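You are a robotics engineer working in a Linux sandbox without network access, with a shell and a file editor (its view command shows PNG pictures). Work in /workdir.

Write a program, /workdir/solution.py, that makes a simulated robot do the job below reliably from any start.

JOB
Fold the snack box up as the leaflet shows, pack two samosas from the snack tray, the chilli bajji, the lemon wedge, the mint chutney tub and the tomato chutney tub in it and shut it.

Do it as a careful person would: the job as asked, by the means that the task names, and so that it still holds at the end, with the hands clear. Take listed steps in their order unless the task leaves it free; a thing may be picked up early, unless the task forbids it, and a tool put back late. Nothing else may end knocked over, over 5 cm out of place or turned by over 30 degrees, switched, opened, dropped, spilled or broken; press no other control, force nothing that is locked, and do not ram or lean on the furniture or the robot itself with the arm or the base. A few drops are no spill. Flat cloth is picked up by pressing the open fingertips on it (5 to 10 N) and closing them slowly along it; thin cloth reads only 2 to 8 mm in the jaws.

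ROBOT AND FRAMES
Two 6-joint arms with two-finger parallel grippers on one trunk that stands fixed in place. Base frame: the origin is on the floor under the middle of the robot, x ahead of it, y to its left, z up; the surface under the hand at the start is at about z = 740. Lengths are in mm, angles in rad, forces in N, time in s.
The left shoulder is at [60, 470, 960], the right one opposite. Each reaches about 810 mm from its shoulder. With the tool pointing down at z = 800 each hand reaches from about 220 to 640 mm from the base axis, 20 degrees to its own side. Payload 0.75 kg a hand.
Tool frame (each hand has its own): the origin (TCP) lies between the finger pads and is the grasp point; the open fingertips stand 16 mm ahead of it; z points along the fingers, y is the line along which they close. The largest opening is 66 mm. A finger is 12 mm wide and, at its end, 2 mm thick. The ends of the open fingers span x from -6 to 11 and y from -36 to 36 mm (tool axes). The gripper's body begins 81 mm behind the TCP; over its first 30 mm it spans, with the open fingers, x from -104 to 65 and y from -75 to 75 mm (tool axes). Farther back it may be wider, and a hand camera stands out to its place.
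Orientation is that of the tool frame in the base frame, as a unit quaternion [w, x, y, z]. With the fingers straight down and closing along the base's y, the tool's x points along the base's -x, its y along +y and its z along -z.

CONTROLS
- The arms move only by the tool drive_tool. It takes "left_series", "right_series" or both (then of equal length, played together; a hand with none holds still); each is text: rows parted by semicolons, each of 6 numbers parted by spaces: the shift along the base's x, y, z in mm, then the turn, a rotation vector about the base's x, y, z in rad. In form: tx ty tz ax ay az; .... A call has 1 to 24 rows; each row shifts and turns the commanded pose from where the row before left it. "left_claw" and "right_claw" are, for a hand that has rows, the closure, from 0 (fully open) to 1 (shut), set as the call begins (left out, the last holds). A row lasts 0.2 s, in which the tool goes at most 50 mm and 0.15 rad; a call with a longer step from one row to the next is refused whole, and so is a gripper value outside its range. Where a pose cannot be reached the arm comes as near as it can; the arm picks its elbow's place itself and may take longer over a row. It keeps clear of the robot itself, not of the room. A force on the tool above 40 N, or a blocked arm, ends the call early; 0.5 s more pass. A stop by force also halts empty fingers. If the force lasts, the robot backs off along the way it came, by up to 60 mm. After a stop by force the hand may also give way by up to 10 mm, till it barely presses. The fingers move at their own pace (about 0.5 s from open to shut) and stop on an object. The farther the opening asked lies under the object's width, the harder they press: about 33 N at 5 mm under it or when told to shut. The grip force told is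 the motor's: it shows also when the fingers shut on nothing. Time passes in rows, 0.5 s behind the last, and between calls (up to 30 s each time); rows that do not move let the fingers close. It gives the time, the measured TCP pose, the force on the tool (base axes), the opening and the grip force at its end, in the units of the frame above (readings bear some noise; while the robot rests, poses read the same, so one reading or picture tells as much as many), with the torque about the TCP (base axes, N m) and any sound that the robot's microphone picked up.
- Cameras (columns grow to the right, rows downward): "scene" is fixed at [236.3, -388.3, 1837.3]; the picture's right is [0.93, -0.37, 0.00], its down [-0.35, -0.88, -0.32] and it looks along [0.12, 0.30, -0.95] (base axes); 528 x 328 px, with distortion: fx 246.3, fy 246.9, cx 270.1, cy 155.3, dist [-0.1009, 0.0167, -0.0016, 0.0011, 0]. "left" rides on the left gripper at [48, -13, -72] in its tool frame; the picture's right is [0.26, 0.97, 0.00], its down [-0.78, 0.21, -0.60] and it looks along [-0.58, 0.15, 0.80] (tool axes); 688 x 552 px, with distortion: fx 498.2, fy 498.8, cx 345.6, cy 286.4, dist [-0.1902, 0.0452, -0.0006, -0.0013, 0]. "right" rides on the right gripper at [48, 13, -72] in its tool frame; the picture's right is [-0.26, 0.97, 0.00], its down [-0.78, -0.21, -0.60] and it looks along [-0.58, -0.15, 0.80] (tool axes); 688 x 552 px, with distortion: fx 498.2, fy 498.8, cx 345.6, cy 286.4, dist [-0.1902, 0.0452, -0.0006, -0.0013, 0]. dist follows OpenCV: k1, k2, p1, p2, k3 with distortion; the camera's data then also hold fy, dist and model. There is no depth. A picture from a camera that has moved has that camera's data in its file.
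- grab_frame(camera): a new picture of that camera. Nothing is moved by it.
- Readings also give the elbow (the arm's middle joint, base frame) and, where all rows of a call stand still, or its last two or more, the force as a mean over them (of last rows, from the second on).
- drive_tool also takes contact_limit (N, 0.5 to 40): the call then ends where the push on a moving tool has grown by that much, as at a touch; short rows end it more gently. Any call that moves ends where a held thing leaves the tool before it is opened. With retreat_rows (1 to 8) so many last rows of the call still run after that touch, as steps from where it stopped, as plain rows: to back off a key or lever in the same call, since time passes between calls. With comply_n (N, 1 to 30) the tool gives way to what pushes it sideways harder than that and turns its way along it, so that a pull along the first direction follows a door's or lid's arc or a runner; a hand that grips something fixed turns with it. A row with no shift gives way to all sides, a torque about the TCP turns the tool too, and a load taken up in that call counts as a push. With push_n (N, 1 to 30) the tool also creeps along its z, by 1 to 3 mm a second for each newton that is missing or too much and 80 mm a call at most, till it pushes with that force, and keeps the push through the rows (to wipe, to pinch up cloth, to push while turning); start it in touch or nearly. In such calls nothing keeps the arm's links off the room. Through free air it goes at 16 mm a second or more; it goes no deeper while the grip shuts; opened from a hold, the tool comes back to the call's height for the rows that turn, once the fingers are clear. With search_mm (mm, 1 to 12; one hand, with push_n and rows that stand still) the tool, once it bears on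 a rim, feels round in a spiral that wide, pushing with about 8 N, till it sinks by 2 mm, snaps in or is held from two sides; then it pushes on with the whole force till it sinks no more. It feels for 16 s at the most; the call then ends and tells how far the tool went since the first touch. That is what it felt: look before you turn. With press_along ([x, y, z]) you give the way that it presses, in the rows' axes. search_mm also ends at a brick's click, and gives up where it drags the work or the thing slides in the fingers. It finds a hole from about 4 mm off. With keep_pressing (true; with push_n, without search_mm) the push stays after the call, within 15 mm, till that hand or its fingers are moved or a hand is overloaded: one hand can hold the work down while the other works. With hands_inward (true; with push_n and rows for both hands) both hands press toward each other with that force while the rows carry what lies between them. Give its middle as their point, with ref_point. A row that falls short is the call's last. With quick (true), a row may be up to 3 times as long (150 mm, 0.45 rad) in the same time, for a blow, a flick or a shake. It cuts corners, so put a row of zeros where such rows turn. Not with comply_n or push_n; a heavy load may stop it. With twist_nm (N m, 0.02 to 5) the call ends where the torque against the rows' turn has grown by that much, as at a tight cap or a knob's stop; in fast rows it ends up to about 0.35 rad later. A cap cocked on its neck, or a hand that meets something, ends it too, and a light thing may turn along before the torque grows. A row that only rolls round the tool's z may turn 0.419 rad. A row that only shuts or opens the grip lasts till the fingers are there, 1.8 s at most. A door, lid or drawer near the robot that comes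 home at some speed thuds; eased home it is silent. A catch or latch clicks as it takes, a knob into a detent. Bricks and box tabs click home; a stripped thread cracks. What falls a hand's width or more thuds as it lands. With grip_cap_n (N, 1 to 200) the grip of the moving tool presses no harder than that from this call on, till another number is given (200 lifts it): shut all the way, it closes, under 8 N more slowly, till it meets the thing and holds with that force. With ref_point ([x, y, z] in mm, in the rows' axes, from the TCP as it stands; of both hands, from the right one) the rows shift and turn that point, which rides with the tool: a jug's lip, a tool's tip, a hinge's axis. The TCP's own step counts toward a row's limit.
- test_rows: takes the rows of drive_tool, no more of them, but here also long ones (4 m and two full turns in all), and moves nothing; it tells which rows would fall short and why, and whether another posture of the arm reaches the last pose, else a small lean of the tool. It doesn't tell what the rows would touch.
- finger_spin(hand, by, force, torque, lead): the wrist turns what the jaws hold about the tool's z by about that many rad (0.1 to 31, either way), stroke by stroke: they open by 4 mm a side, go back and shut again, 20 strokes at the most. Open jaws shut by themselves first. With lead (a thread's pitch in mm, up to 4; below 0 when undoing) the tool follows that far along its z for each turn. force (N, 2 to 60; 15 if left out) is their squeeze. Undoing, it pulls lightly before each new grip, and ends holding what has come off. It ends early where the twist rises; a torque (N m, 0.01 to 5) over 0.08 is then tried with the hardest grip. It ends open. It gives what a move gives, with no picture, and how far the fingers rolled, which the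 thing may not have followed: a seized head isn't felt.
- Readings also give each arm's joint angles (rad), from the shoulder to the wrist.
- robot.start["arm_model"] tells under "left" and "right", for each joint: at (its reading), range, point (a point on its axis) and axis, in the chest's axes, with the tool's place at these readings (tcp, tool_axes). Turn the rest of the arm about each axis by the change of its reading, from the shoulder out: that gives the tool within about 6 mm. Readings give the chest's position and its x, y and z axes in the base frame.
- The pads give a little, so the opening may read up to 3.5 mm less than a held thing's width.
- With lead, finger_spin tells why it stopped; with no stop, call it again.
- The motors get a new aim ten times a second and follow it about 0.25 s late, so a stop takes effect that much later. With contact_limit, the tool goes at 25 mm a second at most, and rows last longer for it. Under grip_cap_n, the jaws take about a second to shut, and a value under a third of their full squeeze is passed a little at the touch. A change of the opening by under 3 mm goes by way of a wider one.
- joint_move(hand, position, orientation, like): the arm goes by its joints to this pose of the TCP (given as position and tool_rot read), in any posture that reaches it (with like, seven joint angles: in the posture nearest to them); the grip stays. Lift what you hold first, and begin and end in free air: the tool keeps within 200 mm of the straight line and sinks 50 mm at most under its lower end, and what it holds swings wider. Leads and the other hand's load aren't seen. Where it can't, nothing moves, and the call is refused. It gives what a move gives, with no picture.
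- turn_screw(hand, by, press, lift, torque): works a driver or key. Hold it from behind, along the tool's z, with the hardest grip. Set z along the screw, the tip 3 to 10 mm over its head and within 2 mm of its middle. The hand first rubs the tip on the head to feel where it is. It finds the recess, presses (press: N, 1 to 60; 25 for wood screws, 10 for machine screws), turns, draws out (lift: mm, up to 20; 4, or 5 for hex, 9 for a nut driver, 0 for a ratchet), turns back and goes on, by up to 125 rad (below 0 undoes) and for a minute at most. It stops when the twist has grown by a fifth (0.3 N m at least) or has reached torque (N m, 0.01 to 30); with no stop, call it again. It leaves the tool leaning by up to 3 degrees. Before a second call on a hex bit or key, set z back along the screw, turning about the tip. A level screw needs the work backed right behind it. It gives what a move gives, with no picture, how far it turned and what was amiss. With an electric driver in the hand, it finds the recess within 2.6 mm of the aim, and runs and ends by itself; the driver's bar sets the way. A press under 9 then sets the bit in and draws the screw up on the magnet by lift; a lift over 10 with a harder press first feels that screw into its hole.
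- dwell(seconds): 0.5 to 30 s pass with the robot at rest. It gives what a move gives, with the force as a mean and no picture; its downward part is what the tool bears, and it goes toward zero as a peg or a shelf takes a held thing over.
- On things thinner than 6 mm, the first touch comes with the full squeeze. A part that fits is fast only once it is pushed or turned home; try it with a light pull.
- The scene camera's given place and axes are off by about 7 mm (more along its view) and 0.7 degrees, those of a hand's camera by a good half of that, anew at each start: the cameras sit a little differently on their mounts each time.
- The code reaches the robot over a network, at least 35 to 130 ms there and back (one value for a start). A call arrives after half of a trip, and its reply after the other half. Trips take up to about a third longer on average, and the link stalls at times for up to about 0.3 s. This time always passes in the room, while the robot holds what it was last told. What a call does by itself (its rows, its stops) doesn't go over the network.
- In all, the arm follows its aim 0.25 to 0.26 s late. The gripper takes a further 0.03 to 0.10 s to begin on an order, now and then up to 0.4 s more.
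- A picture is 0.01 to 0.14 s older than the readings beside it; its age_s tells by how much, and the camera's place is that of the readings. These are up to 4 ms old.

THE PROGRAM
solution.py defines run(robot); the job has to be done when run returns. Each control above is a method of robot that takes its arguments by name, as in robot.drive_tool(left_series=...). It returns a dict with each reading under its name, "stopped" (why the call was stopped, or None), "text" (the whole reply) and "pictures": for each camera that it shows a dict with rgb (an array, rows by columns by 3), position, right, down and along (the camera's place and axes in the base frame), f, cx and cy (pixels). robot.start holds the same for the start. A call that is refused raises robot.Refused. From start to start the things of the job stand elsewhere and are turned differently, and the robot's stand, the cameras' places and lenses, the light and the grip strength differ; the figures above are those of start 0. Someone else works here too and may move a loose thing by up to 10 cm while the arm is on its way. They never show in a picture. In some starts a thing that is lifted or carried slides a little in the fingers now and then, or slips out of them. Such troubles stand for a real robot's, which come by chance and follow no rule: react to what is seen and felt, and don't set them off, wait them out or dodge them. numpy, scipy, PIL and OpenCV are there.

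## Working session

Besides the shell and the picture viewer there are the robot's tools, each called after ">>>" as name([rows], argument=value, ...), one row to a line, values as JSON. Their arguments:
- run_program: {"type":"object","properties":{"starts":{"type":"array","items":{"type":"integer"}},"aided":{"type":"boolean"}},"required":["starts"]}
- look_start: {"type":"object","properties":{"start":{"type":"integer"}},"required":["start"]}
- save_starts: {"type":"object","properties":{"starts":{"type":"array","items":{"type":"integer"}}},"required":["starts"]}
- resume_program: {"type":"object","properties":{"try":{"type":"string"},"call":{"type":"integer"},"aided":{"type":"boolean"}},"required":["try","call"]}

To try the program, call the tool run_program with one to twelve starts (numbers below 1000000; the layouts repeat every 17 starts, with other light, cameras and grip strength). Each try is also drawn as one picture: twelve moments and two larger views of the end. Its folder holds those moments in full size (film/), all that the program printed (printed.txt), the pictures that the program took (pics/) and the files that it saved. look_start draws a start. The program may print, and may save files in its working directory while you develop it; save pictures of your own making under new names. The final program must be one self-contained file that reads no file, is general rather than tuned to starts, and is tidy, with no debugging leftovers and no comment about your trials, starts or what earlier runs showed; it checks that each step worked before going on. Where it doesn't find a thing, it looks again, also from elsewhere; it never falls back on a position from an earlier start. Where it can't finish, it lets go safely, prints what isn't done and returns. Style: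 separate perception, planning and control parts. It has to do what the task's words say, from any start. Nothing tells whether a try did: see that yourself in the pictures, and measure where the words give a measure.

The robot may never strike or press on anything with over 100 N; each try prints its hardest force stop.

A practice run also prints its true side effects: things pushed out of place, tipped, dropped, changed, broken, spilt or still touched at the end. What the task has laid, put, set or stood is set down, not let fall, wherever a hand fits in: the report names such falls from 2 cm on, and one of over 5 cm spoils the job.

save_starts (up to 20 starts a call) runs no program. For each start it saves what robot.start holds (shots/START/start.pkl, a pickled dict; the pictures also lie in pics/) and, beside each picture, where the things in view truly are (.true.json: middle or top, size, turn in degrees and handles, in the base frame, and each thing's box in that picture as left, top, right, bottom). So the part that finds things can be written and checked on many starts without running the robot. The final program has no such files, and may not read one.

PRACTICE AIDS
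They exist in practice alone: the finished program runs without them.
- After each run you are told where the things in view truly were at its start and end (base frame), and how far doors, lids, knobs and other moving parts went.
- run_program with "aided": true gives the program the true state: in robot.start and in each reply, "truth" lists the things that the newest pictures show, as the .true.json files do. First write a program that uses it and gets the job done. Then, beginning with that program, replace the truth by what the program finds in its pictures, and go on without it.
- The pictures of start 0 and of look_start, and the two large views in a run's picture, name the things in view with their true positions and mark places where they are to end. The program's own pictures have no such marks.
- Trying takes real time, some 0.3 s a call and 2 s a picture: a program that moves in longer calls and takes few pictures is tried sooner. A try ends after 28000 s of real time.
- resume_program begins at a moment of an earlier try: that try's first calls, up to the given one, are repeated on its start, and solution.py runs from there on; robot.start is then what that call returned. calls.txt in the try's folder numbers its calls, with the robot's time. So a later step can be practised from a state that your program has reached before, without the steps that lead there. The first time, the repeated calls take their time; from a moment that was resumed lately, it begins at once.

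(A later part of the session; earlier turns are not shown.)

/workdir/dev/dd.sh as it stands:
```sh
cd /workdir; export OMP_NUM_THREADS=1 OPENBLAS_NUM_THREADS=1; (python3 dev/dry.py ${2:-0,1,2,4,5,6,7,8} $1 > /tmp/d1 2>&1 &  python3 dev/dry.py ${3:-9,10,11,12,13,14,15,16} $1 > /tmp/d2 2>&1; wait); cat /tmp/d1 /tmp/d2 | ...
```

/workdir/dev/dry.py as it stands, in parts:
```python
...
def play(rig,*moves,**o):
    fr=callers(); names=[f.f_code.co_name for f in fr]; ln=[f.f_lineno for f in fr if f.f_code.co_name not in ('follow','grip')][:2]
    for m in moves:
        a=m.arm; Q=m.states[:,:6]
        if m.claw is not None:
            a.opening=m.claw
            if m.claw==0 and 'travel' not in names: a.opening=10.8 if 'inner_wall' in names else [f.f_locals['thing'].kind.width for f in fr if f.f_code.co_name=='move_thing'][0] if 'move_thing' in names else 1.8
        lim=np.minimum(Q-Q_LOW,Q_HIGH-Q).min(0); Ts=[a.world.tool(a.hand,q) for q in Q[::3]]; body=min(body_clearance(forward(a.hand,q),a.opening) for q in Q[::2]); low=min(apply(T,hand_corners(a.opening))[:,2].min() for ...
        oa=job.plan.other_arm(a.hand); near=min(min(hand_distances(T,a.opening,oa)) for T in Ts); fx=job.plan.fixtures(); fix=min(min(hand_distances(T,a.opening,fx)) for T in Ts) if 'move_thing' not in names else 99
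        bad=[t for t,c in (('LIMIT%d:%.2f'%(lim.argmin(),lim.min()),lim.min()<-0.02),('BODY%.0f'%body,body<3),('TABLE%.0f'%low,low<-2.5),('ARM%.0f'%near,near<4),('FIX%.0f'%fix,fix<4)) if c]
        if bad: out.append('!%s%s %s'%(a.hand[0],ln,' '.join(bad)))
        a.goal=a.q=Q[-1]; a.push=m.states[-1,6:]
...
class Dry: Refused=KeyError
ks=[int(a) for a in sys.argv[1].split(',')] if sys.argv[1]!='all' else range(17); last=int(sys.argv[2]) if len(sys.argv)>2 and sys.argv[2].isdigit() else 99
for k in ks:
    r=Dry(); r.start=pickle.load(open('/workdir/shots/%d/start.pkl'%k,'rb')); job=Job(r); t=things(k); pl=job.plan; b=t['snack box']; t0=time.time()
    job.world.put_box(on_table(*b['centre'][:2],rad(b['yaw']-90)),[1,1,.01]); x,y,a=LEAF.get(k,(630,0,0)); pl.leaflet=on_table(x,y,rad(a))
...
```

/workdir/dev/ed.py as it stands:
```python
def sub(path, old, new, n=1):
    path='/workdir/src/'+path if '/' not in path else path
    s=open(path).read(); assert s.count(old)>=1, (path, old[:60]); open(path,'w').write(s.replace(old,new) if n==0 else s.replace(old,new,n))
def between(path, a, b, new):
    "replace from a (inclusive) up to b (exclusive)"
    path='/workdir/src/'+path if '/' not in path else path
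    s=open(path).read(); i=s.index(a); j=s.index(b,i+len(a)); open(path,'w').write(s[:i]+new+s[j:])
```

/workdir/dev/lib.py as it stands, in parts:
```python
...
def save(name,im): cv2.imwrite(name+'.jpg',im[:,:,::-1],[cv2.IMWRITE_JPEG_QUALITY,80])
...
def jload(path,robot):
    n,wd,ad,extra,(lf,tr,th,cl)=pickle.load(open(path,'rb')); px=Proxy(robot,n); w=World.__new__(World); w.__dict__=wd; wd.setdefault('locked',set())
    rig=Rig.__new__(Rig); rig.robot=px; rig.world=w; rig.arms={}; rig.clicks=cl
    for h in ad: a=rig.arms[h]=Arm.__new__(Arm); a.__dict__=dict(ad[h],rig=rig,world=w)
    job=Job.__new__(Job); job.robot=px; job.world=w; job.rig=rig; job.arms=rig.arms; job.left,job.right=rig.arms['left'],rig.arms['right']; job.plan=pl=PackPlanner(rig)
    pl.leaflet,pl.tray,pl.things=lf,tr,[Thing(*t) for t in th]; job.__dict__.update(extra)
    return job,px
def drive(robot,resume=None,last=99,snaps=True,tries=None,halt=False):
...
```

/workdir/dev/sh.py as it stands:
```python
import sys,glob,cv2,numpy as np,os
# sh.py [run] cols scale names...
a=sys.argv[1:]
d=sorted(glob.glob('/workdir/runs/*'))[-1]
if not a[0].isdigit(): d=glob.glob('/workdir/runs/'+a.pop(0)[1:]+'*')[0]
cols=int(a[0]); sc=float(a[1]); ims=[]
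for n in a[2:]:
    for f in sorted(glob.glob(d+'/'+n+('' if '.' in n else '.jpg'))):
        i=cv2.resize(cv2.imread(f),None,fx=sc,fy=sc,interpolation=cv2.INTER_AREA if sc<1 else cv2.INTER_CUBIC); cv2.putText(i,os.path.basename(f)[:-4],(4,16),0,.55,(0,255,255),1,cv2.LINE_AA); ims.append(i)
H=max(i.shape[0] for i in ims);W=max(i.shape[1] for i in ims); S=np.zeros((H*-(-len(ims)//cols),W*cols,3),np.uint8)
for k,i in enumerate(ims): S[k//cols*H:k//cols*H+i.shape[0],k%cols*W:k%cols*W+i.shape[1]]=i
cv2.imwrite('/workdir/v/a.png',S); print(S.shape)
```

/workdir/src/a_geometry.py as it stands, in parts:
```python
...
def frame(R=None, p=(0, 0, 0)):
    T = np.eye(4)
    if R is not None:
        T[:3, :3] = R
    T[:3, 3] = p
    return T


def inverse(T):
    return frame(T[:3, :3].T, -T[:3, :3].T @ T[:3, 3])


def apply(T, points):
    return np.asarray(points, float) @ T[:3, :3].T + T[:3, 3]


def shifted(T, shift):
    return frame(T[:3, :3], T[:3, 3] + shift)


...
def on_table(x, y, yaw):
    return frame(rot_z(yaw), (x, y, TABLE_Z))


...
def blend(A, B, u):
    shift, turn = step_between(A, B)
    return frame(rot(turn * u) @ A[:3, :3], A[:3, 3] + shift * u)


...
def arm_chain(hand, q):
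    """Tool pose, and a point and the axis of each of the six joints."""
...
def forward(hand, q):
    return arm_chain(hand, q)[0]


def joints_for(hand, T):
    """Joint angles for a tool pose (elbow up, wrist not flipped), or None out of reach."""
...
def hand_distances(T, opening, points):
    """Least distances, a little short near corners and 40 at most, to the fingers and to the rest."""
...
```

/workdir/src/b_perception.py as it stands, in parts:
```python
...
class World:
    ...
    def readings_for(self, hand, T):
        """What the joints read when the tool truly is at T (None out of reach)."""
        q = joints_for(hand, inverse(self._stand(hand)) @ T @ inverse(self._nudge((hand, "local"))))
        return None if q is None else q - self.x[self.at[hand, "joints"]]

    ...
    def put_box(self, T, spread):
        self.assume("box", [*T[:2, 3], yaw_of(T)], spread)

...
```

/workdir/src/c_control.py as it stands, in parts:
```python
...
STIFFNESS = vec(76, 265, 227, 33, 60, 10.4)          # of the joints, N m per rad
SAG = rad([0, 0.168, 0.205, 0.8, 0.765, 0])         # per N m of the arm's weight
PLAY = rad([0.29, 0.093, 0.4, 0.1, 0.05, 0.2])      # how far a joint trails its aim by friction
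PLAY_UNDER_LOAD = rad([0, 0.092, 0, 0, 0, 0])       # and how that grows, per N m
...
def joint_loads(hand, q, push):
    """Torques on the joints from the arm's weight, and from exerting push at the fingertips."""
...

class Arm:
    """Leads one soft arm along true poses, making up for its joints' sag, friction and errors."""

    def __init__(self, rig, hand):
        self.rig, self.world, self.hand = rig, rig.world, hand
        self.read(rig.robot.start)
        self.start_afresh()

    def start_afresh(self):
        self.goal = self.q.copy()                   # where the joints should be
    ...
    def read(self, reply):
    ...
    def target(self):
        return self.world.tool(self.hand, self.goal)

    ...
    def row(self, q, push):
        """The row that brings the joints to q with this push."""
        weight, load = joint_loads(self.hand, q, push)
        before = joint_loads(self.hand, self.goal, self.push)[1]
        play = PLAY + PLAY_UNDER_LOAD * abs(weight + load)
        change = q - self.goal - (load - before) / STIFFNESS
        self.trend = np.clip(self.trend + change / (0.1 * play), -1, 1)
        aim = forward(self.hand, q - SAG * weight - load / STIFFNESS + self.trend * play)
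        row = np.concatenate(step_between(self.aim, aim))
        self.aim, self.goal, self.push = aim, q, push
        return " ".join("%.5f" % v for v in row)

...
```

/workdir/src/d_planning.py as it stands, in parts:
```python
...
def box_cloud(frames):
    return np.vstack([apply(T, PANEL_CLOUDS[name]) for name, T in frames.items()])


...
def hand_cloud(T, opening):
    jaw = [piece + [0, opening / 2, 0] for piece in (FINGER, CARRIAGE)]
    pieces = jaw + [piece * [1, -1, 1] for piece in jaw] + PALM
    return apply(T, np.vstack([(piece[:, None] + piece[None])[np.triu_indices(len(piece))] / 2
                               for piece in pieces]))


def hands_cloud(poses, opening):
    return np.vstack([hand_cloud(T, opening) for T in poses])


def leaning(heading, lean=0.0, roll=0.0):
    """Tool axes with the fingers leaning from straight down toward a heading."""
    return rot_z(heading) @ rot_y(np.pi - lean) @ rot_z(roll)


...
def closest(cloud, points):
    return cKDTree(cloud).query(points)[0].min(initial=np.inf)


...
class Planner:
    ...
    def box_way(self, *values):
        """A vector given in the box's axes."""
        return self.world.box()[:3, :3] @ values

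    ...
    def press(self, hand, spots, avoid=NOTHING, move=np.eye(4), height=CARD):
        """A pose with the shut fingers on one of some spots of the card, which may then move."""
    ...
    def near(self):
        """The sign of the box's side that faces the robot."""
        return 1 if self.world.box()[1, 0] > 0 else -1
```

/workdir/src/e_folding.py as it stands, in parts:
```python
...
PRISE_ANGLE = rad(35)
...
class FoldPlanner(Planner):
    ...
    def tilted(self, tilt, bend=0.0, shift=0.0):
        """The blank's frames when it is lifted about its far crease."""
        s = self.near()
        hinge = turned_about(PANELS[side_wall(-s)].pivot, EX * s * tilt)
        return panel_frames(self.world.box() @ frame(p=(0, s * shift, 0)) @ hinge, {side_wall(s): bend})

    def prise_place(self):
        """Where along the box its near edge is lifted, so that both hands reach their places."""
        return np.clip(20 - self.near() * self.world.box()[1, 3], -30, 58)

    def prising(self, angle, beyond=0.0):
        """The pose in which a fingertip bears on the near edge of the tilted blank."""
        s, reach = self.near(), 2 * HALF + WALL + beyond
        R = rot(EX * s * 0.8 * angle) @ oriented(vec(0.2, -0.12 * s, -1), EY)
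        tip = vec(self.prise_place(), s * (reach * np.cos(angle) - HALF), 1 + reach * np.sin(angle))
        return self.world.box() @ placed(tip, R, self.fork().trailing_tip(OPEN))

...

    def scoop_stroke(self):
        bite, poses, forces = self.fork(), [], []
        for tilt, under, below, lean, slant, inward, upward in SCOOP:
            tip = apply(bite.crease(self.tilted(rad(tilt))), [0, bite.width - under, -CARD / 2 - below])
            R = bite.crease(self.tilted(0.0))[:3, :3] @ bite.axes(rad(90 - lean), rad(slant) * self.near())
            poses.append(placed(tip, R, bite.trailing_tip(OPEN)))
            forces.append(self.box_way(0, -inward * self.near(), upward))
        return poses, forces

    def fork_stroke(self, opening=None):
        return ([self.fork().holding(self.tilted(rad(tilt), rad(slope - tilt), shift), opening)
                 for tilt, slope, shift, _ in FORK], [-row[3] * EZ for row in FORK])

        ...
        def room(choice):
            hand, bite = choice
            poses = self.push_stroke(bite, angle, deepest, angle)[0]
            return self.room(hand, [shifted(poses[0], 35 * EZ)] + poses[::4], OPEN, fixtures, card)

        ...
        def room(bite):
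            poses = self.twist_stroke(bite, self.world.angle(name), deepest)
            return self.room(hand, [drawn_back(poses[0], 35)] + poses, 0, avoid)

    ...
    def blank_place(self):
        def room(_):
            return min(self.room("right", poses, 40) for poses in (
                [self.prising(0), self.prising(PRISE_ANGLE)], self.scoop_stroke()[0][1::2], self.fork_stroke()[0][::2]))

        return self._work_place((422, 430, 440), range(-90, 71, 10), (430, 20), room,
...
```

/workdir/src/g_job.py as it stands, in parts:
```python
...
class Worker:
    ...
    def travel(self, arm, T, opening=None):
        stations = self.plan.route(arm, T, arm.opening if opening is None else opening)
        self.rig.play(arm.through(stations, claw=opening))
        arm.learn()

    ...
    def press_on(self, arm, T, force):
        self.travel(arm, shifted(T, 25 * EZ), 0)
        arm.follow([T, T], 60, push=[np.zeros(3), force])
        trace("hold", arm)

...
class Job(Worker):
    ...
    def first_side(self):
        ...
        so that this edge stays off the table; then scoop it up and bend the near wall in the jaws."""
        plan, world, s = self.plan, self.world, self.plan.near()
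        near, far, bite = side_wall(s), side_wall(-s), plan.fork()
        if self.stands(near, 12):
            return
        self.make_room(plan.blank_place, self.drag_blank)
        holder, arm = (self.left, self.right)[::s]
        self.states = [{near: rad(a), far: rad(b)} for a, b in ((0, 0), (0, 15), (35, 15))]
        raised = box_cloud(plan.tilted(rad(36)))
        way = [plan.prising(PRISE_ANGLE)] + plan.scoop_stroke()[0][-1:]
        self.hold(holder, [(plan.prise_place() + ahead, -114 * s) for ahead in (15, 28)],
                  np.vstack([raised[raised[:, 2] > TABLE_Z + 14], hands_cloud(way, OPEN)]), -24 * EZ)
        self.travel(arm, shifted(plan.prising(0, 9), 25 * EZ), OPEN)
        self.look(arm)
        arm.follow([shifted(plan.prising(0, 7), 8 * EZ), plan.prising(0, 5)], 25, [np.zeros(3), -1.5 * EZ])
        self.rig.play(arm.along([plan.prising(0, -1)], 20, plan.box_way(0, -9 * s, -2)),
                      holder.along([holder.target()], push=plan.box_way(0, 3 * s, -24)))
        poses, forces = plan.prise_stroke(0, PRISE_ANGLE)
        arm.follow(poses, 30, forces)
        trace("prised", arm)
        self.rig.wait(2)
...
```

```bash
cd /workdir; cut -d'(' -f2 runs/058_start8/texts.txt | cut -d';' -f1 | sed 's/^[0-9] //' | sort | uniq -c; cat > /tmp/t.py <<'E'
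exec(open('/workdir/dev/lib.py').read())
import re
D=pickle.load(open('/workdir/runs/058_start8/arm.pkl','rb'))
for L,ql,wl,S,E,wr,t in D:
    if 'every row' in t:
        g=min(min(hand_distances(E,wr,hand_cloud(L,wl))),min(hand_distances(L,wl,hand_cloud(E,wr)))); print('ok%.0f'%g,end=' ')
    elif 'other arm' in t: print('\n',t[:120],end='')
E
python3 /tmp/t.py | head -c 3000
```

```text
    114 every row is in reach
      1 row 1: joint 6 at its end 
      5 row 1: the arm would meet the robot's body
      4 row 2: joint 2 at its end 
     24 row 2: the arm is stretched
    302 row 2: the arm would meet the other arm
ok-10 ok-11 ok-11 ok-7 ok-10 ok-11 
 right hand would fall short: row 2 (row 2: the arm would meet the other arm; short by 32.0 mm and 0.0 rad; no clear postok-18 ok-10 
 right hand would fall short: row 2 (row 2: the arm would meet the other arm; short by 4.0 mm and 0.0 rad; another posturok23 ok-9 ok11 ok-10 ok-11 ok-2 ok-11 
 right hand would fall short: row 2 (row 2: the arm would meet the other arm; short by 8.0 mm and 0.0 rad; no clear postu
 right hand would fall short: row 2 (row 2: the arm would meet the other arm; short by 4.0 mm and 0.0 rad; another postur
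 right hand would fall short: row 2 (row 2: the arm would meet the other arm; short by 13.0 mm and 0.0 rad; no clear postok-10 
 right hand would fall short: row 2 (row 2: the arm would meet the other arm; short by 38.0 mm and 0.0 rad; no clear post
 right hand would fall short: row 2 (row 2: the arm would meet the other arm; short by 10.0 mm and 0.0 rad; no clear postok-4 ok-13 ok-11 ok6 ok-16 
 right hand would fall short: row 2 (row 2: the arm would meet the other arm; short by 24.0 mm and 0.0 rad; no clear post
 right hand would fall short: row 2 (row 2: the arm would meet the other arm; short by 20.0 mm and 0.0 rad; another postuok3 ok-4 ok-9 
 right hand would fall short: row 2 (row 2: the arm would meet the other arm; short by 73.0 mm and 0.0 rad; no clear post
 right hand would fall short: row 2 (row 2: the arm would meet the other arm; short by 67.0 mm and 0.0 rad; no clear post
 right hand would fall short: row 2 (row 2: the arm would meet the other arm; short by 29.0 mm and 0.0 rad; no clear post
 right hand would fall short: row 2 (row 2: the arm would meet the other arm; short by 102.0 mm and 0.0 rad; no clear pos
 right hand would fall short: row 2 (row 2: the arm would meet the other arm; short by 176.0 mm and 0.0 rad; no clear pos
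 right hand would fall short: row 2 (row 2: the arm would meet the other arm; short by 12.0 mm and 0.0 rad; no clear post
 right hand would fall short: row 2 (row 2: the arm would meet the other arm; short by 49.0 mm and 0.0 rad; no clear postok-12 
 right hand would fall short: row 2 (row 2: the arm would meet the other arm; short by 83.0 mm and 0.0 rad; no clear post
 right hand would fall short: row 2 (row 2: the arm would meet the other arm; short by 158.0 mm and 0.0 rad; no clear pos
 right hand would fall short: row 2 (row 2: the arm would meet the other arm; short by 113.0 mm and 0.0 rad; no clear pos
 right hand would fall short: row 2 (row 2: the arm would meet the other arm; short by 40.0 mm and 0.0 rad; no clear post
 right hand would fall short: row 2 (row 2: the arm would meet the other arm; short by 54.0 mm and 0.0 rad; no clear post
 right hand would fall short: row 2 (row 2: the arm would meet the other arm; short by 43.0 mm and 0.0 rad; no clear post
 right hand would fall short: row 2 (row 2: the arm would meet the other arm; short by 135.0 mm and 0.0 rad; no clear pos
 right hand would fall short: row 2 (row 2: the arm wouTraceback (most recent call last):
  File "/tmp/t.py", line 7, in <module>
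    elif 'other arm' in t: print('\n',t[:120],end='')
                           ~~~~~^^^^^^^^^^^^^^^^^^^^^
BrokenPipeError: [Errno 32] Broken pipe
```

```bash
cd /workdir; cat > dev/aa.py <<'E'
exec(open('/workdir/dev/lib.py').read())
import re
D=pickle.load(open('/workdir/runs/058_start8/arm.pkl','rb')); B=[]
for L,ql,wl,S,E,wr,t in D:
    n=np.linalg.norm(E[:3,3]-S[:3,3])
    if 'every row' in t: T,hit=E,0
    elif 'row 2: the arm would meet the other' in t: T,hit=blend(E,S,(float(re.search(r'short by ([\d.]+)',t)[1])-2)/n),1
    else: continue
    q=joints_for('right',T)
    if q is None: continue
    B.append((hit,forward('left',ql),arm_chain('left',ql)[1],T,arm_chain('right',q)[1],wl,wr,L))
hit=np.array([b[0] for b in B])==1; TL=np.array([b[1] for b in B]); TR=np.array([b[3] for b in B]); JL=np.array([b[2] for b in B]); JR=np.array([b[4] for b in B])
u=np.linspace(0,1,13)[None,:,None]
def line(a,b): return a[:,None]*(1-u)+b[:,None]*u
def tool(T,p): return T[:,:3,:3]@np.array(p,float)+T[:,:3,3]
def dist(A,C): return np.linalg.norm(A[:,:,None]-C[:,None],axis=3).min((1,2))
if __name__=='__main__':
    g=np.array([min(min(hand_distances(b[3],b[6],hand_cloud(b[1],b[5]))),min(hand_distances(b[1],b[5],hand_cloud(b[3],b[6])))) for b in B])
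    print('my clearance at hits',np.percentile(g[hit],[0,10,25,50,75,90,100]))
    for z in (0,-40,-80,-120):
        d=dist(line(JL[:,3],tool(TL,(0,0,z))),line(JR[:,3],tool(TR,(0,0,z)))); print(z,np.percentile(d[hit],[0,10,25,50,75,90,100]),np.percentile(d[~hit],[0,10,50]))
    from scipy.optimize import differential_evolution
    def model(x):
        P=[[(line(J[:,2],J[:,3]),x[0]),(line(J[:,3],tool(T,(0,0,x[1]))),x[2]),(line(tool(T,(x[3],-x[5],x[4])),tool(T,(x[3],x[5],x[4]))),x[6]),(line(tool(T,(x[7],0,x[8])),tool(T,(x[9],0,x[10]))),x[11])] for J,T in ((JL,TL),(JR,TR))]
        return np.min([dist(a,c)-r-s for a,r in P[0] for c,s in P[1]],0)
    def res(x): d=model(x); return np.where(hit,d,np.minimum(d,0))
    rng=np.random.default_rng(0); out=[]
    for k in range(8):
        x0=np.array([40,-90,40,0,-85,50,25,-80,-110,40,-90,30])+rng.normal(0,12,12)*(k>0); r=least_squares(res,x0,loss='soft_l1',f_scale=3,max_nfev=40); out.append((r.cost,r.x))
    for c,x in sorted(out,key=lambda p:p[0])[:3]: print('%.0f'%c,x,np.percentile(res(x)[hit],[0,5,25,50,75,95,100]),res(x)[~hit].min())
E
time python3 dev/aa.py
```

```text
my clearance at hits [-21.  -17.7 -15.2 -11.6  -8.9  -4.2  35.5]
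0 [  8.8  34.8  49.7  67.3  88.1 108.8 152.8] [ 7.2 13.9 38.3]
-40 [ 21.4  54.7  67.2  81.6  99.1 116.7 156. ] [19.8 40.4 64.6]
-80 [ 42.   71.9  85.1  98.7 112.3 127.3 164.4] [46.6 66.8 91.5]
-120 [ 60.3  89.1 105.1 117.6 130.1 141.4 177.3] [ 65.3  90.3 121.6]
4431 [  45.2 -129.4   20.8  -16.4  -61.8   83.     4.5 -123.9 -132.3   73.9   21.4    5.5] [-29.6 -13.6  -3.7   0.6   5.4  18.5  37.8] -13.738388774116501
5095 [  42.6  -14.9    4.5   -3.4  -87.7   89.9    5.2 -116.7 -118.1  140.8  -19.2    7.4] [-20.9 -10.9  -4.3   0.9   7.7  20.1  35.5] -10.672231696054538
5323 [  47.     2.5    5.1   -1.5  -74.1   90.3    5.8  -71.  -113.2 -115.8 -137.2   10.7] [-30.8 -14.2  -4.6   0.9   6.7  17.8  30.8] -11.590716346203372
real	2m7.468s
user	1m35.047s
sys	0m32.562s
```

```bash
cd /workdir; cat > /tmp/t.py <<'E'
__name__='x'
exec(open('/workdir/dev/aa.py').read())
for i,b in enumerate(B):
    if not b[0]: continue
    cl,cr=hand_cloud(b[1],b[5]),hand_cloud(b[3],b[6]); g=min(min(hand_distances(b[3],b[6],cl)),min(hand_distances(b[1],b[5],cr)))
    if g>-3:
        fl,fr=np.linspace(b[2][2],b[2][3],30),np.linspace(b[4][2],b[4][3],30); d=np.linalg.norm(cl[:,None]-cr[None],axis=2); a,c=np.unravel_index(d.argmin(),d.shape)
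        print('%.0f'%g,'ff %.0f'%closest(fl,fr),'Lf-Rh %.0f'%closest(fl,cr),'Rf-Lh %.0f'%closest(fr,cl),'inL',apply(inverse(b[1]),cl[a]),'inR',apply(inverse(b[3]),cr[c]),'%.0f'%d.min(),b[5],b[6])
E
python3 /tmp/t.py
```

```text
15 ff 185 Lf-Rh 42 Rf-Lh 145 inL [  32.    0. -225.] inR [-116.  -24. -135.] 20 66 66
-2 ff 153 Lf-Rh 42 Rf-Lh 109 inL [   0.   -32.  -177.5] inR [-116.   24.  -93.] 8 66 66
-1 ff 142 Lf-Rh 38 Rf-Lh 96 inL [ 65. -24. -92.] inR [ 16. -50. -36.] 5 66 66
-2 ff 156 Lf-Rh 62 Rf-Lh 116 inL [  -0.  -32. -130.] inR [ 65.  24. -66.] 4 66 66
-1 ff 148 Lf-Rh 59 Rf-Lh 111 inL [-25. -52. -72.] inR [12.8 42.8 -4. ] 7 66 66
30 ff 215 Lf-Rh 45 Rf-Lh 190 inL [  32.  -32. -225.] inR [-116.    0.  -93.] 44 66 66
29 ff 187 Lf-Rh 43 Rf-Lh 174 inL [ 65. -24. -92.] inR [-25. -65. -46.] 39 66 66
8 ff 179 Lf-Rh 40 Rf-Lh 134 inL [ 65. -24. -92.] inR [-25. -65. -46.] 12 66 66
31 ff 194 Lf-Rh 36 Rf-Lh 171 inL [  32.   32. -225.] inR [-116.  -24.  -93.] 36 66 66
-3 ff 188 Lf-Rh 49 Rf-Lh 141 inL [-19.  75. -72.] inR [-25.5 -17.  -51. ] 7 66 0
1 ff 177 Lf-Rh 61 Rf-Lh 133 inL [ -22.5   22.  -115. ] inR [-116.   24.  -93.] 6 66 0
-1 ff 176 Lf-Rh 50 Rf-Lh 129 inL [-65.  24. -93.] inR [-11. -14. -12.] 2 66 0
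-3 ff 186 Lf-Rh 59 Rf-Lh 136 inL [   0.   32. -130.] inR [-116.  -24.  -93.] 10 66 0
0 ff 163 Lf-Rh 51 Rf-Lh 117 inL [   0.  -32. -130.] inR [-25. -65. -46.] 7 0 66
1 ff 170 Lf-Rh 24 Rf-Lh 153 inL [ 65.  24. -79.] inR [ 12.8 -43.8  -4. ] 6 0 66
1 ff 172 Lf-Rh 48 Rf-Lh 129 inL [ 65. -24. -79.] inR [-25.  39. -46.] 9 0 66
-2 ff 169 Lf-Rh 122 Rf-Lh 50 inL [-116.  -24.  -93.] inR [  32.    0. -130.] 8 66 66
-1 ff 159 Lf-Rh 60 Rf-Lh 122 inL [   0.   32. -130.] inR [-116.   24. -114.] 5 0 0
35 ff 177 Lf-Rh 47 Rf-Lh 160 inL [ -32.    0. -225.] inR [-116.   24.  -93.] 48 0 0
-2 ff 153 Lf-Rh 46 Rf-Lh 102 inL [-37.   40.  -83.5] inR [12.9  9.7 -4. ] 2 66 0
31 ff 184 Lf-Rh 39 Rf-Lh 156 inL [ -32.  -32. -225.] inR [-37.  -40.  -83.5] 43 66 0
6 ff 158 Lf-Rh 42 Rf-Lh 113 inL [-116.  -24. -135.] inR [ 42.5 -24.  -66. ] 10 66 0
23 ff 149 Lf-Rh 47 Rf-Lh 120 inL [ -32.  -32. -225.] inR [-19.  75. -95.] 31 66 0
-2 ff 193 Lf-Rh 42 Rf-Lh 130 inL [-21.  26. -40.] inR [-11.   36.8 -12. ] 3 0 66
-3 ff 163 Lf-Rh 28 Rf-Lh 116 inL [  32.   -32.  -177.5] inR [ 65.  24. -66.] 9 66 66
-2 ff 163 Lf-Rh 46 Rf-Lh 126 inL [ 65. -24. -66.] inR [ -6.2  47.  -12. ] 10 66 66
```

```bash
cd /workdir; cat > solution.py <<'E'
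exec(open('/workdir/dev/lib.py').read())
def run(robot):
    f=open('dbg.txt','w'); print(robot.start['text'][:900],file=f)
    for h,rows in (('right','0 0 6 0 0 0;'*8),('right','6 0 0 0 0 0;'*8),('right','0 6 0 0 0 0;'*8),('left','0 0 6 0 0 0;'*8),('right','0.5 0 5.5 0 0.017 0;'*24)):
        print(h,rows[:20],robot.test_rows(**{h+'_series':rows[:-1]})['text'][:400],file=f,flush=True)
    for c in ('left','scene'): save(c,robot.grab_frame(camera=c)['pictures'][c]['rgb'])
E
```

```text
(no output)
```

>>> resume_program(try="052_start0", call=82, aided=true)

```text
start 0: the program ran to its end; ended at 161 s after 7 calls; force stops 0; side effects: snack box right side is still touched; snack box left side is still touched; picture: runs/059_start0/film.png
truly, at the start (base frame, mm): snack box middle [461.0, 15.0, 741.0], turned 158.0 degrees; samosa middle [375.0, 326.0, 762.0], turned -34.0 degrees; snack box inside top [460.0, 13.0, 743.0], turned 158.0 degrees; samosa middle [430.0, 365.0, 762.0], turned 26.0 degrees; chilli bajji middle [450.0, 465.0, 756.0], turned 56.0 degrees; lemon wedge middle [500.0, 437.0, 755.0], turned 66.0 degrees; mint chutney tub middle [421.0, -384.0, 755.0], turned 104.0 degrees; tomato chutney tub middle [470.0, -486.0, 755.0], turned 14.0 degrees; snack box right back ear middle [304.0, -50.0, 741.0], turned to 0.0 degrees (shut 90.0, open 0.0); snack box right front ear middle [396.0, 174.0, 741.0], turned to -0.0 degrees (shut 90.0, open 0.0); snack tray middle [438.0, 395.0, 746.0], turned -34.0 degrees; snack box right side middle [349.0, 61.0, 741.0], turned to 0.0 degrees (shut 90.0, open 0.0); snack box right lid wing middle [267.0, -164.0, 741.0], turned to 0.0 degrees (shut 90.0, open 0.0); snack box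 back wall middle [415.0, -97.0, 741.0], turned to -0.0 degrees (shut 90.0, open 0.0); snack box lid middle [370.0, -204.0, 741.0], turned to 0.0 degrees (shut 90.0, open 0.0); snack box inner wall middle [528.0, 176.0, 741.0], turned to 0.0 degrees (shut 90.0, open 0.0)
truly, at the end (base frame, mm): snack box middle [440.0, 24.0, 742.0], turned 175.0 degrees; samosa middle [375.0, 326.0, 762.0], turned -34.0 degrees; snack box inside top [440.0, 22.0, 743.0], turned 175.0 degrees; samosa middle [430.0, 365.0, 762.0], turned 26.0 degrees; chilli bajji middle [450.0, 465.0, 756.0], turned 56.0 degrees; lemon wedge middle [500.0, 437.0, 755.0], turned 66.0 degrees; mint chutney tub middle [543.0, -415.0, 755.0], turned 103.0 degrees; tomato chutney tub middle [470.0, -486.0, 755.0], turned 14.0 degrees; snack box right side middle [320.0, 35.0, 742.0], turned to 0.1 degrees (shut 90.0, open 0.0); snack box left side middle [560.0, 12.0, 741.0], turned to -0.0 degrees (shut 90.0, open 0.0); snack box left front ear middle [571.0, 134.0, 742.0], turned to 0.1 degrees (shut 90.0, open 0.0); snack box right back ear middle [308.0, -85.0, 742.0], turned to 0.2 degrees (shut 90.0, open 0.0); snack box right front ear middle [331.0, 157.0, 742.0], turned to 0.0 degrees (shut 90.0, open 0.0); snack box front wall middle [451.0, 144.0, 742.0], turned to 0.0 degrees (shut 90.0, open 0.0); snack box left back ear middle [548.0, -107.0, 742.0], turned to 0.2 degrees (shut 90.0, open 0.0); snack box wall top middle [454.0, 171.0, 742.0], turned to -0.0 degrees (shut 90.0, open 0.0)
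truly, parts that move: snack box right back ear turns from 90 (shut) to 0 (open) degrees: 0 at the start, 0 to 0.2 on the way, 0.2 at the end; snack box right front ear turns from 90 (shut) to 0 (open) degrees: -0 at the start, -0 to -0 on the way, 0 at the end; snack box right side turns from 90 (shut) to 0 (open) degrees: 0 at the start, 0 to 0.1 on the way, 0.1 at the end; snack box right lid wing turns from 90 (shut) to 0 (open) degrees: 0 at the start, 0 to 0.2 on the way, 0.2 at the end; snack box back wall turns from 90 (shut) to 0 (open) degrees: -0 at the start, -0 to -0 on the way, 0 at the end; snack box lid turns from 90 (shut) to 0 (open) degrees: 0 at the start, 0 to 0 on the way, 0 at the end; snack box inner wall turns from 90 (shut) to 0 (open) degrees: 0 at the start, 0 to 0 on the way, -0 at the end; snack box lid flap turns from 90 (shut) to 0 (open) degrees: 0 at the start, 0 to 0.2 on the way, 0.2 at the end
```

```bash
cd /workdir; cat runs/059_start0/dbg.txt
```

```text
t: 160.4
left_position: [551.0, 42.4, 760.2]
left_tool_rot: [0.189, 0.37, 0.908, -0.056]
left_contact_force: [17.4, -11.7, 23.5]
left_ft_torque: [0.02, 0.15, -0.07]
left_gripper_width: 0.0
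left_grip_force: 24.6
left_joint angles: [0.723, 1.08, 0.0, 0.845, -0.026, 0.82, -0.038]
left_elbow: [281.5, 276.7, 1051.3]
right_position: [323.7, 42.0, 765.8]
right_tool_rot: [0.124, -0.664, 0.737, 0.03]
right_contact_force: [-17.5, -12.5, 7.7]
right_ft_torque: [0.01, 0.31, 0.01]
right_gripper_width: 66.3
right_grip_force: 0.7
right_joint angles: [1.108, 0.862, 0.0, 1.236, -0.049, 0.792, -0.328]
right_elbow: [178.6, -232.8, 1110.1]
left joints allow a turn about the tool's z of: [2.967, -2.967]
right joints allow a turn about the tool's z of: [0.0, -2.618]
chest position: [-0.5, -0.3, 960.0]
chest axes: [[1.0, 0.0, 0.0006], [0.0, 1.0, 0.0002], [-0.0006, -0.0002, 1.0]]
right 0 0 6 0 0 0;0 0 6 0  every row is in reach
right 6 0 0 0 0 0;6 0 0 0  right hand would fall short: row 2, 3, 4, 5, 6, 7, 8 (row 2: the arm would meet the other arm; short by 4.0 mm and 0.0 rad; no clear posture reaches the last pose from here; it does with the tool turned by [0.262, -0.052, 0.035] rad about the base axes)
right 0 6 0 0 0 0;0 6 0 0  every row is in reach
left 0 0 6 0 0 0;0 0 6 0  every row is in reach
right 0.5 0 5.5 0 0.017 0; right hand would fall short: row 3, 4, 5, 6, 7, 8, 9, 10, 11, 12, 13, 14, 15, 16, 17, 18, 19, 20, 21, 22, 23, 24 (row 3: the arm would meet the other arm; short by 5.0 mm and 0.017 rad; another posture of the arm reaches the last pose)
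```

```bash
cd /workdir; cat > /tmp/t.py <<'E'
exec(open('/workdir/dev/lib.py').read())
def aim(h,q,push,tr=0):
    weight,load=joint_loads(h,q,push); return forward(h,q-SAG*weight-load/STIFFNESS)
ql=np.delete(vec(0.723, 1.08, 0.0, 0.845, -0.026, 0.82, -0.038),2); qr=np.delete(vec(1.108, 0.862, 0.0, 1.236, -0.049, 0.792, -0.328),2)
L,R=forward('left',ql),forward('right',qr); La,Ra=aim('left',ql,vec(-3,0,-24)),aim('right',qr,vec(9,0,-1))
for a,b in ((L,R),(La,Ra)):
    A,B=hand_cloud(a,0),hand_cloud(b,66); d=np.linalg.norm(A[:,None]-B[None],axis=2); i,j=np.unravel_index(d.argmin(),d.shape); print(a[:3,3],b[:3,3],d.min(),apply(inverse(a),A[i]),apply(inverse(b),B[j]))
E
python3 /tmp/t.py; python3 dev/sh.py 2 0.9 left scene
```

```text
[551.   41.8 760. ] [323.4  42.2 765.2] 71.29308309381216 [ 19. -75. -95.] [ -0. -75. -72.]
[525.6  47.7 725.4] [365.1  34.  786.1] 30.142610871888873 [ 19. -75. -95.] [ -6.1 -47.  -12. ]
(497, 1238, 3)
```

View /workdir/v/a.png

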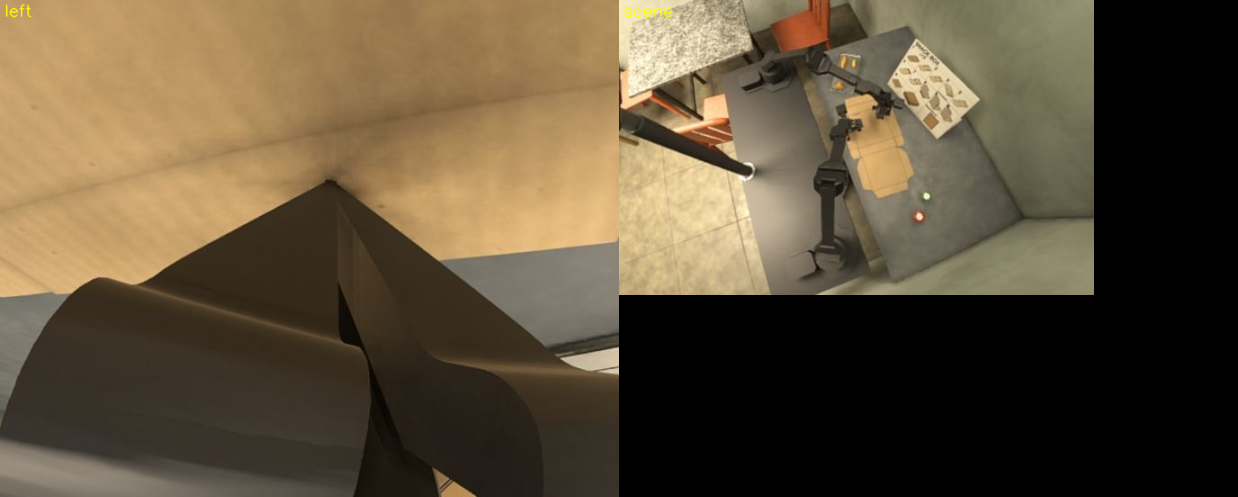

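```bash
cd /workdir; cat > /tmp/e.py <<'E'
exec(open('dev/ed.py').read())
sub('c_control.py','''class Arm:
''','''def aim_for(hand, q, push, trend=0.0):
    """The pose that the motors must aim at for the joints to be at q with this push."""
    weight, load = joint_loads(hand, q, push)
    play = PLAY + PLAY_UNDER_LOAD * abs(weight + load)
    return forward(hand, q - SAG * weight - load / STIFFNESS + trend * play)


class Arm:
''')
sub('c_control.py','aim = forward(self.hand, q - SAG * weight - load / STIFFNESS + self.trend * play)','aim = aim_for(self.hand, q, push, self.trend)')
sub('dev/dry.py',"        bad=[t for t,c in (","""        b=job.arms[OTHER[a.hand]]; ob=[n for n in moves if n.arm is b]; aimgap=99
        if np.linalg.norm(a.target()[:3,3]-b.target()[:3,3])<600:
            for k in np.linspace(0,1,min(12,len(Q))):
                sa=m.states[int(k*(len(Q)-1))]; sb=ob[0].states[int(k*(len(ob[0].states)-1))] if ob else np.r_[b.goal,b.push]
                A,Bm=(aim_for(x.hand,s[:6],s[6:],-np.sign(joint_loads(x.hand,s[:6],s[6:])[1])) for x,s in ((a,sa),(b,sb))); ca,cb=hand_cloud(A,a.opening),hand_cloud(Bm,b.opening)
                fa,fb=(np.linspace(*arm_chain(x.hand,joints_for(x.hand,T))[1][2:4],15) if joints_for(x.hand,T) is not None else NOTHING+0 for x,T in ((a,A),(b,Bm)))
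                aimgap=min(aimgap,*hand_distances(A,a.opening,cb),*hand_distances(Bm,b.opening,ca),closest(ca,fb)-47,closest(cb,fa)-47)
        bad=[t for t,c in (('AIM%.0f'%aimgap,aimgap<6),""")
sub('dev/dry.py',"for k in ks:\n    r=Dry()","for k in ks:\n    r=Dry()")
E
python3 /tmp/e.py; cat dev/dd.sh; time dev/dd.sh 17 2>&1 | grep -o -e "^[0-9]* [0-9]*s" -e "![lr]\[[0-9, ]*\] [A-Z0-9 :.-]*" -e "TROUBLE[^;]*" -e "<[0-9]*>" -e "Error.*" | tr '\n' ' ' | sed 's/ \([0-9]* [0-9]*s\) /\n\1 /g'
```

```text
cd /workdir; export OMP_NUM_THREADS=1 OPENBLAS_NUM_THREADS=1; (python3 dev/dry.py ${2:-0,1,2,4,5,6,7,8} $1 > /tmp/d1 2>&1 &  python3 dev/dry.py ${3:-9,10,11,12,13,14,15,16} $1 > /tmp/d2 2>&1; wait); cat /tmp/d1 /tmp/d2 | cut -c1-900
0 16s <2> <5> <11> <12> <13> <14> <15> <16>
1 15s <2> <8> <11> <12> <13> <14> <15> <16>
2 14s <2> <11> <12> <13> <14> <15> <16>
4 31s <2> <11> <12> <13> <14> <15> <16>
5 14s <2> <11> <12> <13> <14> <15> <16>
6 14s <2> <8> <11> <12> <13> <14> <15> <16>
7 15s <2> <5> <8> <11> <12> <13> <14> <15> <16>
8 13s <8> <11> <12> <13> <14> <15> <16>
9 16s <2> <5> <8> <11> <12> <13> <14> <15> <16>
10 14s <8> <11> <12> <13> <14> <15> <16>
11 14s <2> <11> <12> <13> <14> <15> <16>
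12 15s <2> <11> <12> <13> <14> <15> <16>
13 15s <2> <5> <11> <12> <13> <14> <15> <16>
14 14s <2> <11> <12> <13> <14> <15> <16>
15 14s <2> <8> <11> <12> <13> <14> <15> <16>
16 15s <2> <8> <11> <12> <13> <14> <15> <16> 
real	2m11.635s
user	4m6.409s
sys	0m0.367s
```

```bash
cd /workdir; sed -i 's/aimgap<6)/aimgap<30)/' dev/dry.py; dev/dd.sh 17 0,1,6 8,9,13 2>&1 | grep -o -e "^[0-9]* [0-9]*s" -e "![lr]\[[0-9, ]*\] [A-Z0-9 :.-]*" -e "TROUBLE[^;]*"  -e "Error.*" | tr '\n' ' ' | sed 's/ \([0-9]* [0-9]*s\) /\n\1 /g'; head -c 1500 /tmp/d1
```

```text
0 15s !r[426, 54] AIM25 !r[430, 54] AIM25 !l[44, 131] AIM28  !l[274, 476] AIM21 !l[278, 476] AIM21  !l[332, 524] AIM29  !r[291, 494] AIM17 !r[294, 494] AIM17 !r[291, 494] AIM22 !r[294, 494] AIM20 !r[56, 295] AIM29 !r[58, 295] AIM29 !r[59, 295] AIM29 !l[56, 495] AIM20 !l[59, 495] AIM20 
1 14s !r[423, 54] AIM26 !l[423, 54] AIM26 !r[426, 54] AIM21 !r[430, 54] AIM21 !l[44, 131] AIM28  !l[273, 476] AIM29 !l[274, 476] AIM23 !l[278, 476] AIM23  !l[291, 494] AIM29 !l[294, 494] AIM29 !r[56, 495] AIM27 !r[59, 495] AIM26 !r[44, 51] AIM28  !r[291, 494] AIM16 !r[294, 494] AIM16 !r[291, 494] AIM22 !r[294, 494] AIM21 !r[56, 295] AIM28 !r[58, 295] AIM28 !r[59, 295] AIM28 !l[56, 495] AIM22 !l[59, 495] AIM21 
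6 14s !r[423, 54] AIM26 !l[423, 54] AIM26 !r[426, 54] AIM21 !r[430, 54] AIM21 !l[44, 131] AIM28  !l[274, 476] AIM22 !l[278, 476] AIM21  !l[332, 524] AIM29  !r[291, 494] AIM16 !r[294, 494] AIM16 !r[291, 494] AIM22 !r[294, 494] AIM20 !r[56, 295] AIM28 !r[58, 295] AIM28 !r[59, 295] AIM28 !l[56, 495] AIM21 !l[59, 495] AIM21 
8 13s !r[423, 54] AIM24 !l[423, 54] AIM24 !r[426, 54] AIM14 !r[430, 54] AIM14 !l[44, 131] AIM26  !l[274, 476] AIM22 !l[278, 476] AIM25  !r[291, 494] AIM25 !r[294, 494] AIM24 !l[56, 495] AIM23 !l[59, 495] AIM23 
9 15s !r[423, 54] AIM26 !l[423, 54] AIM26 !r[426, 54] AIM21 !r[430, 54] AIM21 !l[44, 131] AIM28  !r[274, 476] AIM22 !r[278, 476] AIM21  !l[291, 494] AIM28 !l[294, 494] AIM28  !l[332, 524] AIM28  !r[291, 494] AIM16 !r[294, 494] AIM16 !r[291, 494] AIM22 !r[294, 494] AIM20 !r[56, 295] AIM28 !r[58, 295] AIM28 !r[59, 295] AIM28 !l[56, 495] AIM21 !l[59, 495] AIM21 
13 14s !r[423, 54] AIM26 !l[423, 54] AIM26 !r[426, 54] AIM21 !r[430, 54] AIM21 !l[44, 131] AIM28  !l[274, 476] AIM22 !l[278, 476] AIM21  !r[291, 494] AIM17 !r[294, 494] AIM17 !r[291, 494] AIM22 !r[294, 494] AIM20 !r[56, 295] AIM30 !r[58, 295] AIM30 !r[59, 295] AIM29 !l[56, 495] AIM20 !l[59, 495] AIM20  0 15s  <2> move the mint chutney (7,1.2); carry the mint chutney(12,1.2); BRING [430.  30.] 90; !r[426, 54] AIM25; !r[430, 54] AIM25; !l[44, 131] AIM28 <3> !l[274, 476] AIM21; !l[278, 476] AIM21 <5> BRING [365.  20.] 90; !l[332, 524] AIM29 <8> !r[291, 494] AIM17; !r[294, 494] AIM17; !r[291, 494] AIM22; !r[294, 494] AIM20; !r[56, 295] AIM29; !r[58, 295] AIM29; !r[59, 295] AIM29; !l[56, 495] AIM20; !l[59, 495] AIM20 <11> carry the samosa(12,1.1) <12> carry the samosa(12,1.5) <13> carry the chilli bajji(12,1.4) <14> carry the lemon wedge(12,1.5) <15> carry the mint chutney(12,2.6) <16> carry the tomato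 chutn(12,3.4)
1 14s  <2> BRING [430.  50.] 90; !r[423, 54] AIM26; !l[423, 54] AIM26; !r[426, 54] AIM21; !r[430, 54] AIM21; !l[44, 131] AIM28 <3> !l[273, 476] AIM29; !l[274, 476] AIM23; !l[278, 476] AIM23 <4> !l[291, 494] AIM29; !l[294, 494] AIM29; !r[56, 495] AIM27; !r[59, 495] AIM26; !r[44, 51] AIM28 <8> BRING [365.  30.] 90; !r[291, 494] AIM16; !r[294, 494] AIM16; !r[291, 494] AIM22; !r[294, 494] AIM21; !r[56, 295] AIM28; !r[58, 295] AIM28; !r[59, 295] AIM28; !l[56, 495] AIM22; !l[59, 495] AIM21 <11> carry the samosa(12,1.6) <12> carry the samosa(12,2.4) <13> carry the chilli bajji(12,2.0) <14> carry the lemon wedge(12,1.9) <15> carry the mint chutney(12,3.0) <16> carry the tomato chutn(12,4.1)
6 14s  <2> BRING [430.  20.] 90; !r[423, 54] AIM26; !l[423, 54] AIM26; !r[426, 54] AIM21; !r[430, 54] AIM21; !l[44, 131] AIM28 <3> !l[274, 476] AIM22; !l[278, 476] AIM21 <5> !l[332, 524] 
```

```bash
cd /workdir; sed -i 's/aimgap<30)/aimgap<10)/' dev/dry.py; cat > /tmp/e.py <<'E'
exec(open('dev/ed.py').read())
sub('e_folding.py','''    def scoop_stroke(self):''','''    def prise_hold(self):
        """The pose that holds the far wall down.  It leaves room for the motors' aims too, for
        the robot keeps these apart, and they lie beyond the hands that push."""
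        s, raised = self.near(), box_cloud(self.tilted(rad(36)))
        way = [shifted(self.prising(rad(4)), self.box_way(0, -58 * s, 45)), self.prising(PRISE_ANGLE),
               self.scoop_stroke()[0][-1]]
        return self.press(HANDS[s < 0], [(self.prise_place() + ahead, -114 * s) for ahead in (15, 28, 40)],
                          np.vstack([raised[raised[:, 2] > TABLE_Z + 14], hands_cloud(way, OPEN)]))

    def scoop_stroke(self):''')
between('g_job.py','        raised = box_cloud(plan.tilted','        self.travel(arm, shifted(plan.prising(0, 9)','        self.press_on(holder, plan.prise_hold(), -24 * EZ)\n')
E
python3 /tmp/e.py; cat > /tmp/t.py <<'E'
exec(open('/workdir/dev/lib.py').read())
class R: Refused=KeyError; start=pickle.load(open('/workdir/shots/0/start.pkl','rb'))
os.chdir('/tmp')
job,px=jload('/workdir/runs/052_start0/s02.pkl',R()); plan=job.plan; w=job.world; last=['']
def trace(*a): last[0]=a[2]
for h,a in job.arms.items(): a.goal=a.q=w.readings_for(h,frame(leaning(0.0),(320,-400*SIDE[h],1000)))
plan.things=[]; plan.tray=None
for lf in (1,0):
  if not lf: plan.leaflet=None
  for x in (418,430,446):
    for y in (-60,20,70):
        o=[]
        for yaw in (82,90,98):
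            w.put_box(on_table(x,y,rad(yaw)),[1,1,.01])
            try: plan.prise_hold(); o.append(last[0])
            except Trouble: o.append('none')
        print(x,y,o)
E
time python3 /tmp/t.py
```

```text
418 -60 ['room 2 cost 0.48', 'room 11 cost 0.52', 'room 17 cost 0.55']
418 20 ['room 8 cost 0.32', 'room 10 cost 0.19', 'room 16 cost 0.39']
418 70 ['room 11 cost 0.46', 'room 16 cost 0.46', 'room 18 cost 0.33']
430 -60 ['room 2 cost 0.51', 'room 7 cost 0.38', 'room 13 cost 0.39']
430 20 ['room 7 cost 0.52', 'room 10 cost 0.32', 'room 12 cost 0.19']
430 70 ['room 9 cost 0.32', 'room 10 cost 0.19', 'room 16 cost 0.46']
446 -60 ['none', 'room 6 cost 0.51', 'room 11 cost 0.45']
446 20 ['room 2 cost 0.25', 'room 8 cost 0.52', 'room 11 cost 0.32']
446 70 ['room 8 cost 0.52', 'room 10 cost 0.35', 'room 11 cost 0.19']
418 -60 ['room 2 cost 0.48', 'room 11 cost 0.52', 'room 17 cost 0.55']
418 20 ['room 8 cost 0.32', 'room 10 cost 0.19', 'room 16 cost 0.39']
418 70 ['room 11 cost 0.46', 'room 16 cost 0.46', 'room 18 cost 0.33']
430 -60 ['room 2 cost 0.51', 'room 7 cost 0.38', 'room 13 cost 0.39']
430 20 ['room 7 cost 0.52', 'room 10 cost 0.32', 'room 12 cost 0.19']
430 70 ['room 9 cost 0.32', 'room 10 cost 0.19', 'room 16 cost 0.46']
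446 -60 ['none', 'room 6 cost 0.51', 'room 11 cost 0.45']
446 20 ['room 2 cost 0.25', 'room 8 cost 0.52', 'room 11 cost 0.32']
446 70 ['room 8 cost 0.52', 'room 10 cost 0.35', 'room 11 cost 0.19']
real	0m16.946s
user	0m17.078s
sys	0m0.044s
```

```bash
cd /workdir; cat > /tmp/e.py <<'E'
exec(open('dev/ed.py').read())
sub('e_folding.py','''            return min(self.room("right", poses, 40) for poses in (
                [self.prising(0), self.prising(PRISE_ANGLE)], self.scoop_stroke()[0][1::2], self.fork_stroke()[0][::2]))
''','''            least = min(self.room("right", poses, 40) for poses in (
                [self.prising(0), self.prising(PRISE_ANGLE)], self.scoop_stroke()[0][1::2], self.fork_stroke()[0][::2]))
            with suppress(Trouble):
                return least if least <= 0 or self.prise_hold() is not None else 0
            return 0
''')
E
python3 /tmp/e.py; cat > dev/dg.sh <<'E'
/workdir/dev/dd.sh "$@" 2>&1 | grep -o -e "^[0-9]* [0-9]*s" -e "![lr]\[[0-9, ]*\] [A-Z0-9 :.-]*" -e "TROUBLE[^;]*"  -e "Error.*" -e "BRING[^;<]*" | tr '\n' ' ' | sed 's/ \([0-9]* [0-9]*s\) /\n\1 /g'
E
chmod +x dev/dg.sh; dev/dg.sh 8; cat > solution.py <<'E'
exec(open('/workdir/dev/lib.py').read())
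def run(robot): drive(robot, snaps=False)
E
```

```text
0 8s BRING [430.  30.] 90  BRING [365.  20.] 90
1 7s BRING [430.  50.] 90  BRING [365.  30.] 90
2 7s BRING [430.  20.] 90
4 7s BRING [430.  20.] 90
5 7s BRING [430.  20.] 90
6 8s BRING [430.  20.] 90 
7 10s BRING [430. -40.] 90  BRING [365. -50.] 90  BRING [380.  20.] 90
8 7s BRING [380.  20.] 96
9 10s BRING [430. -20.] 90  BRING [365. -50.] 90  BRING [380.  20.] 90
10 7s BRING [365.  20.] 84
11 7s BRING [430.  20.] 90
12 8s BRING [422.   0.] 90
13 8s BRING [430.  20.] 90  BRING [380.   0.] 90
14 8s BRING [430.  10.] 90
15 8s BRING [430.  20.] 90 
16 9s BRING [422.  60.] 90  BRING [380.  20.] 90 
```

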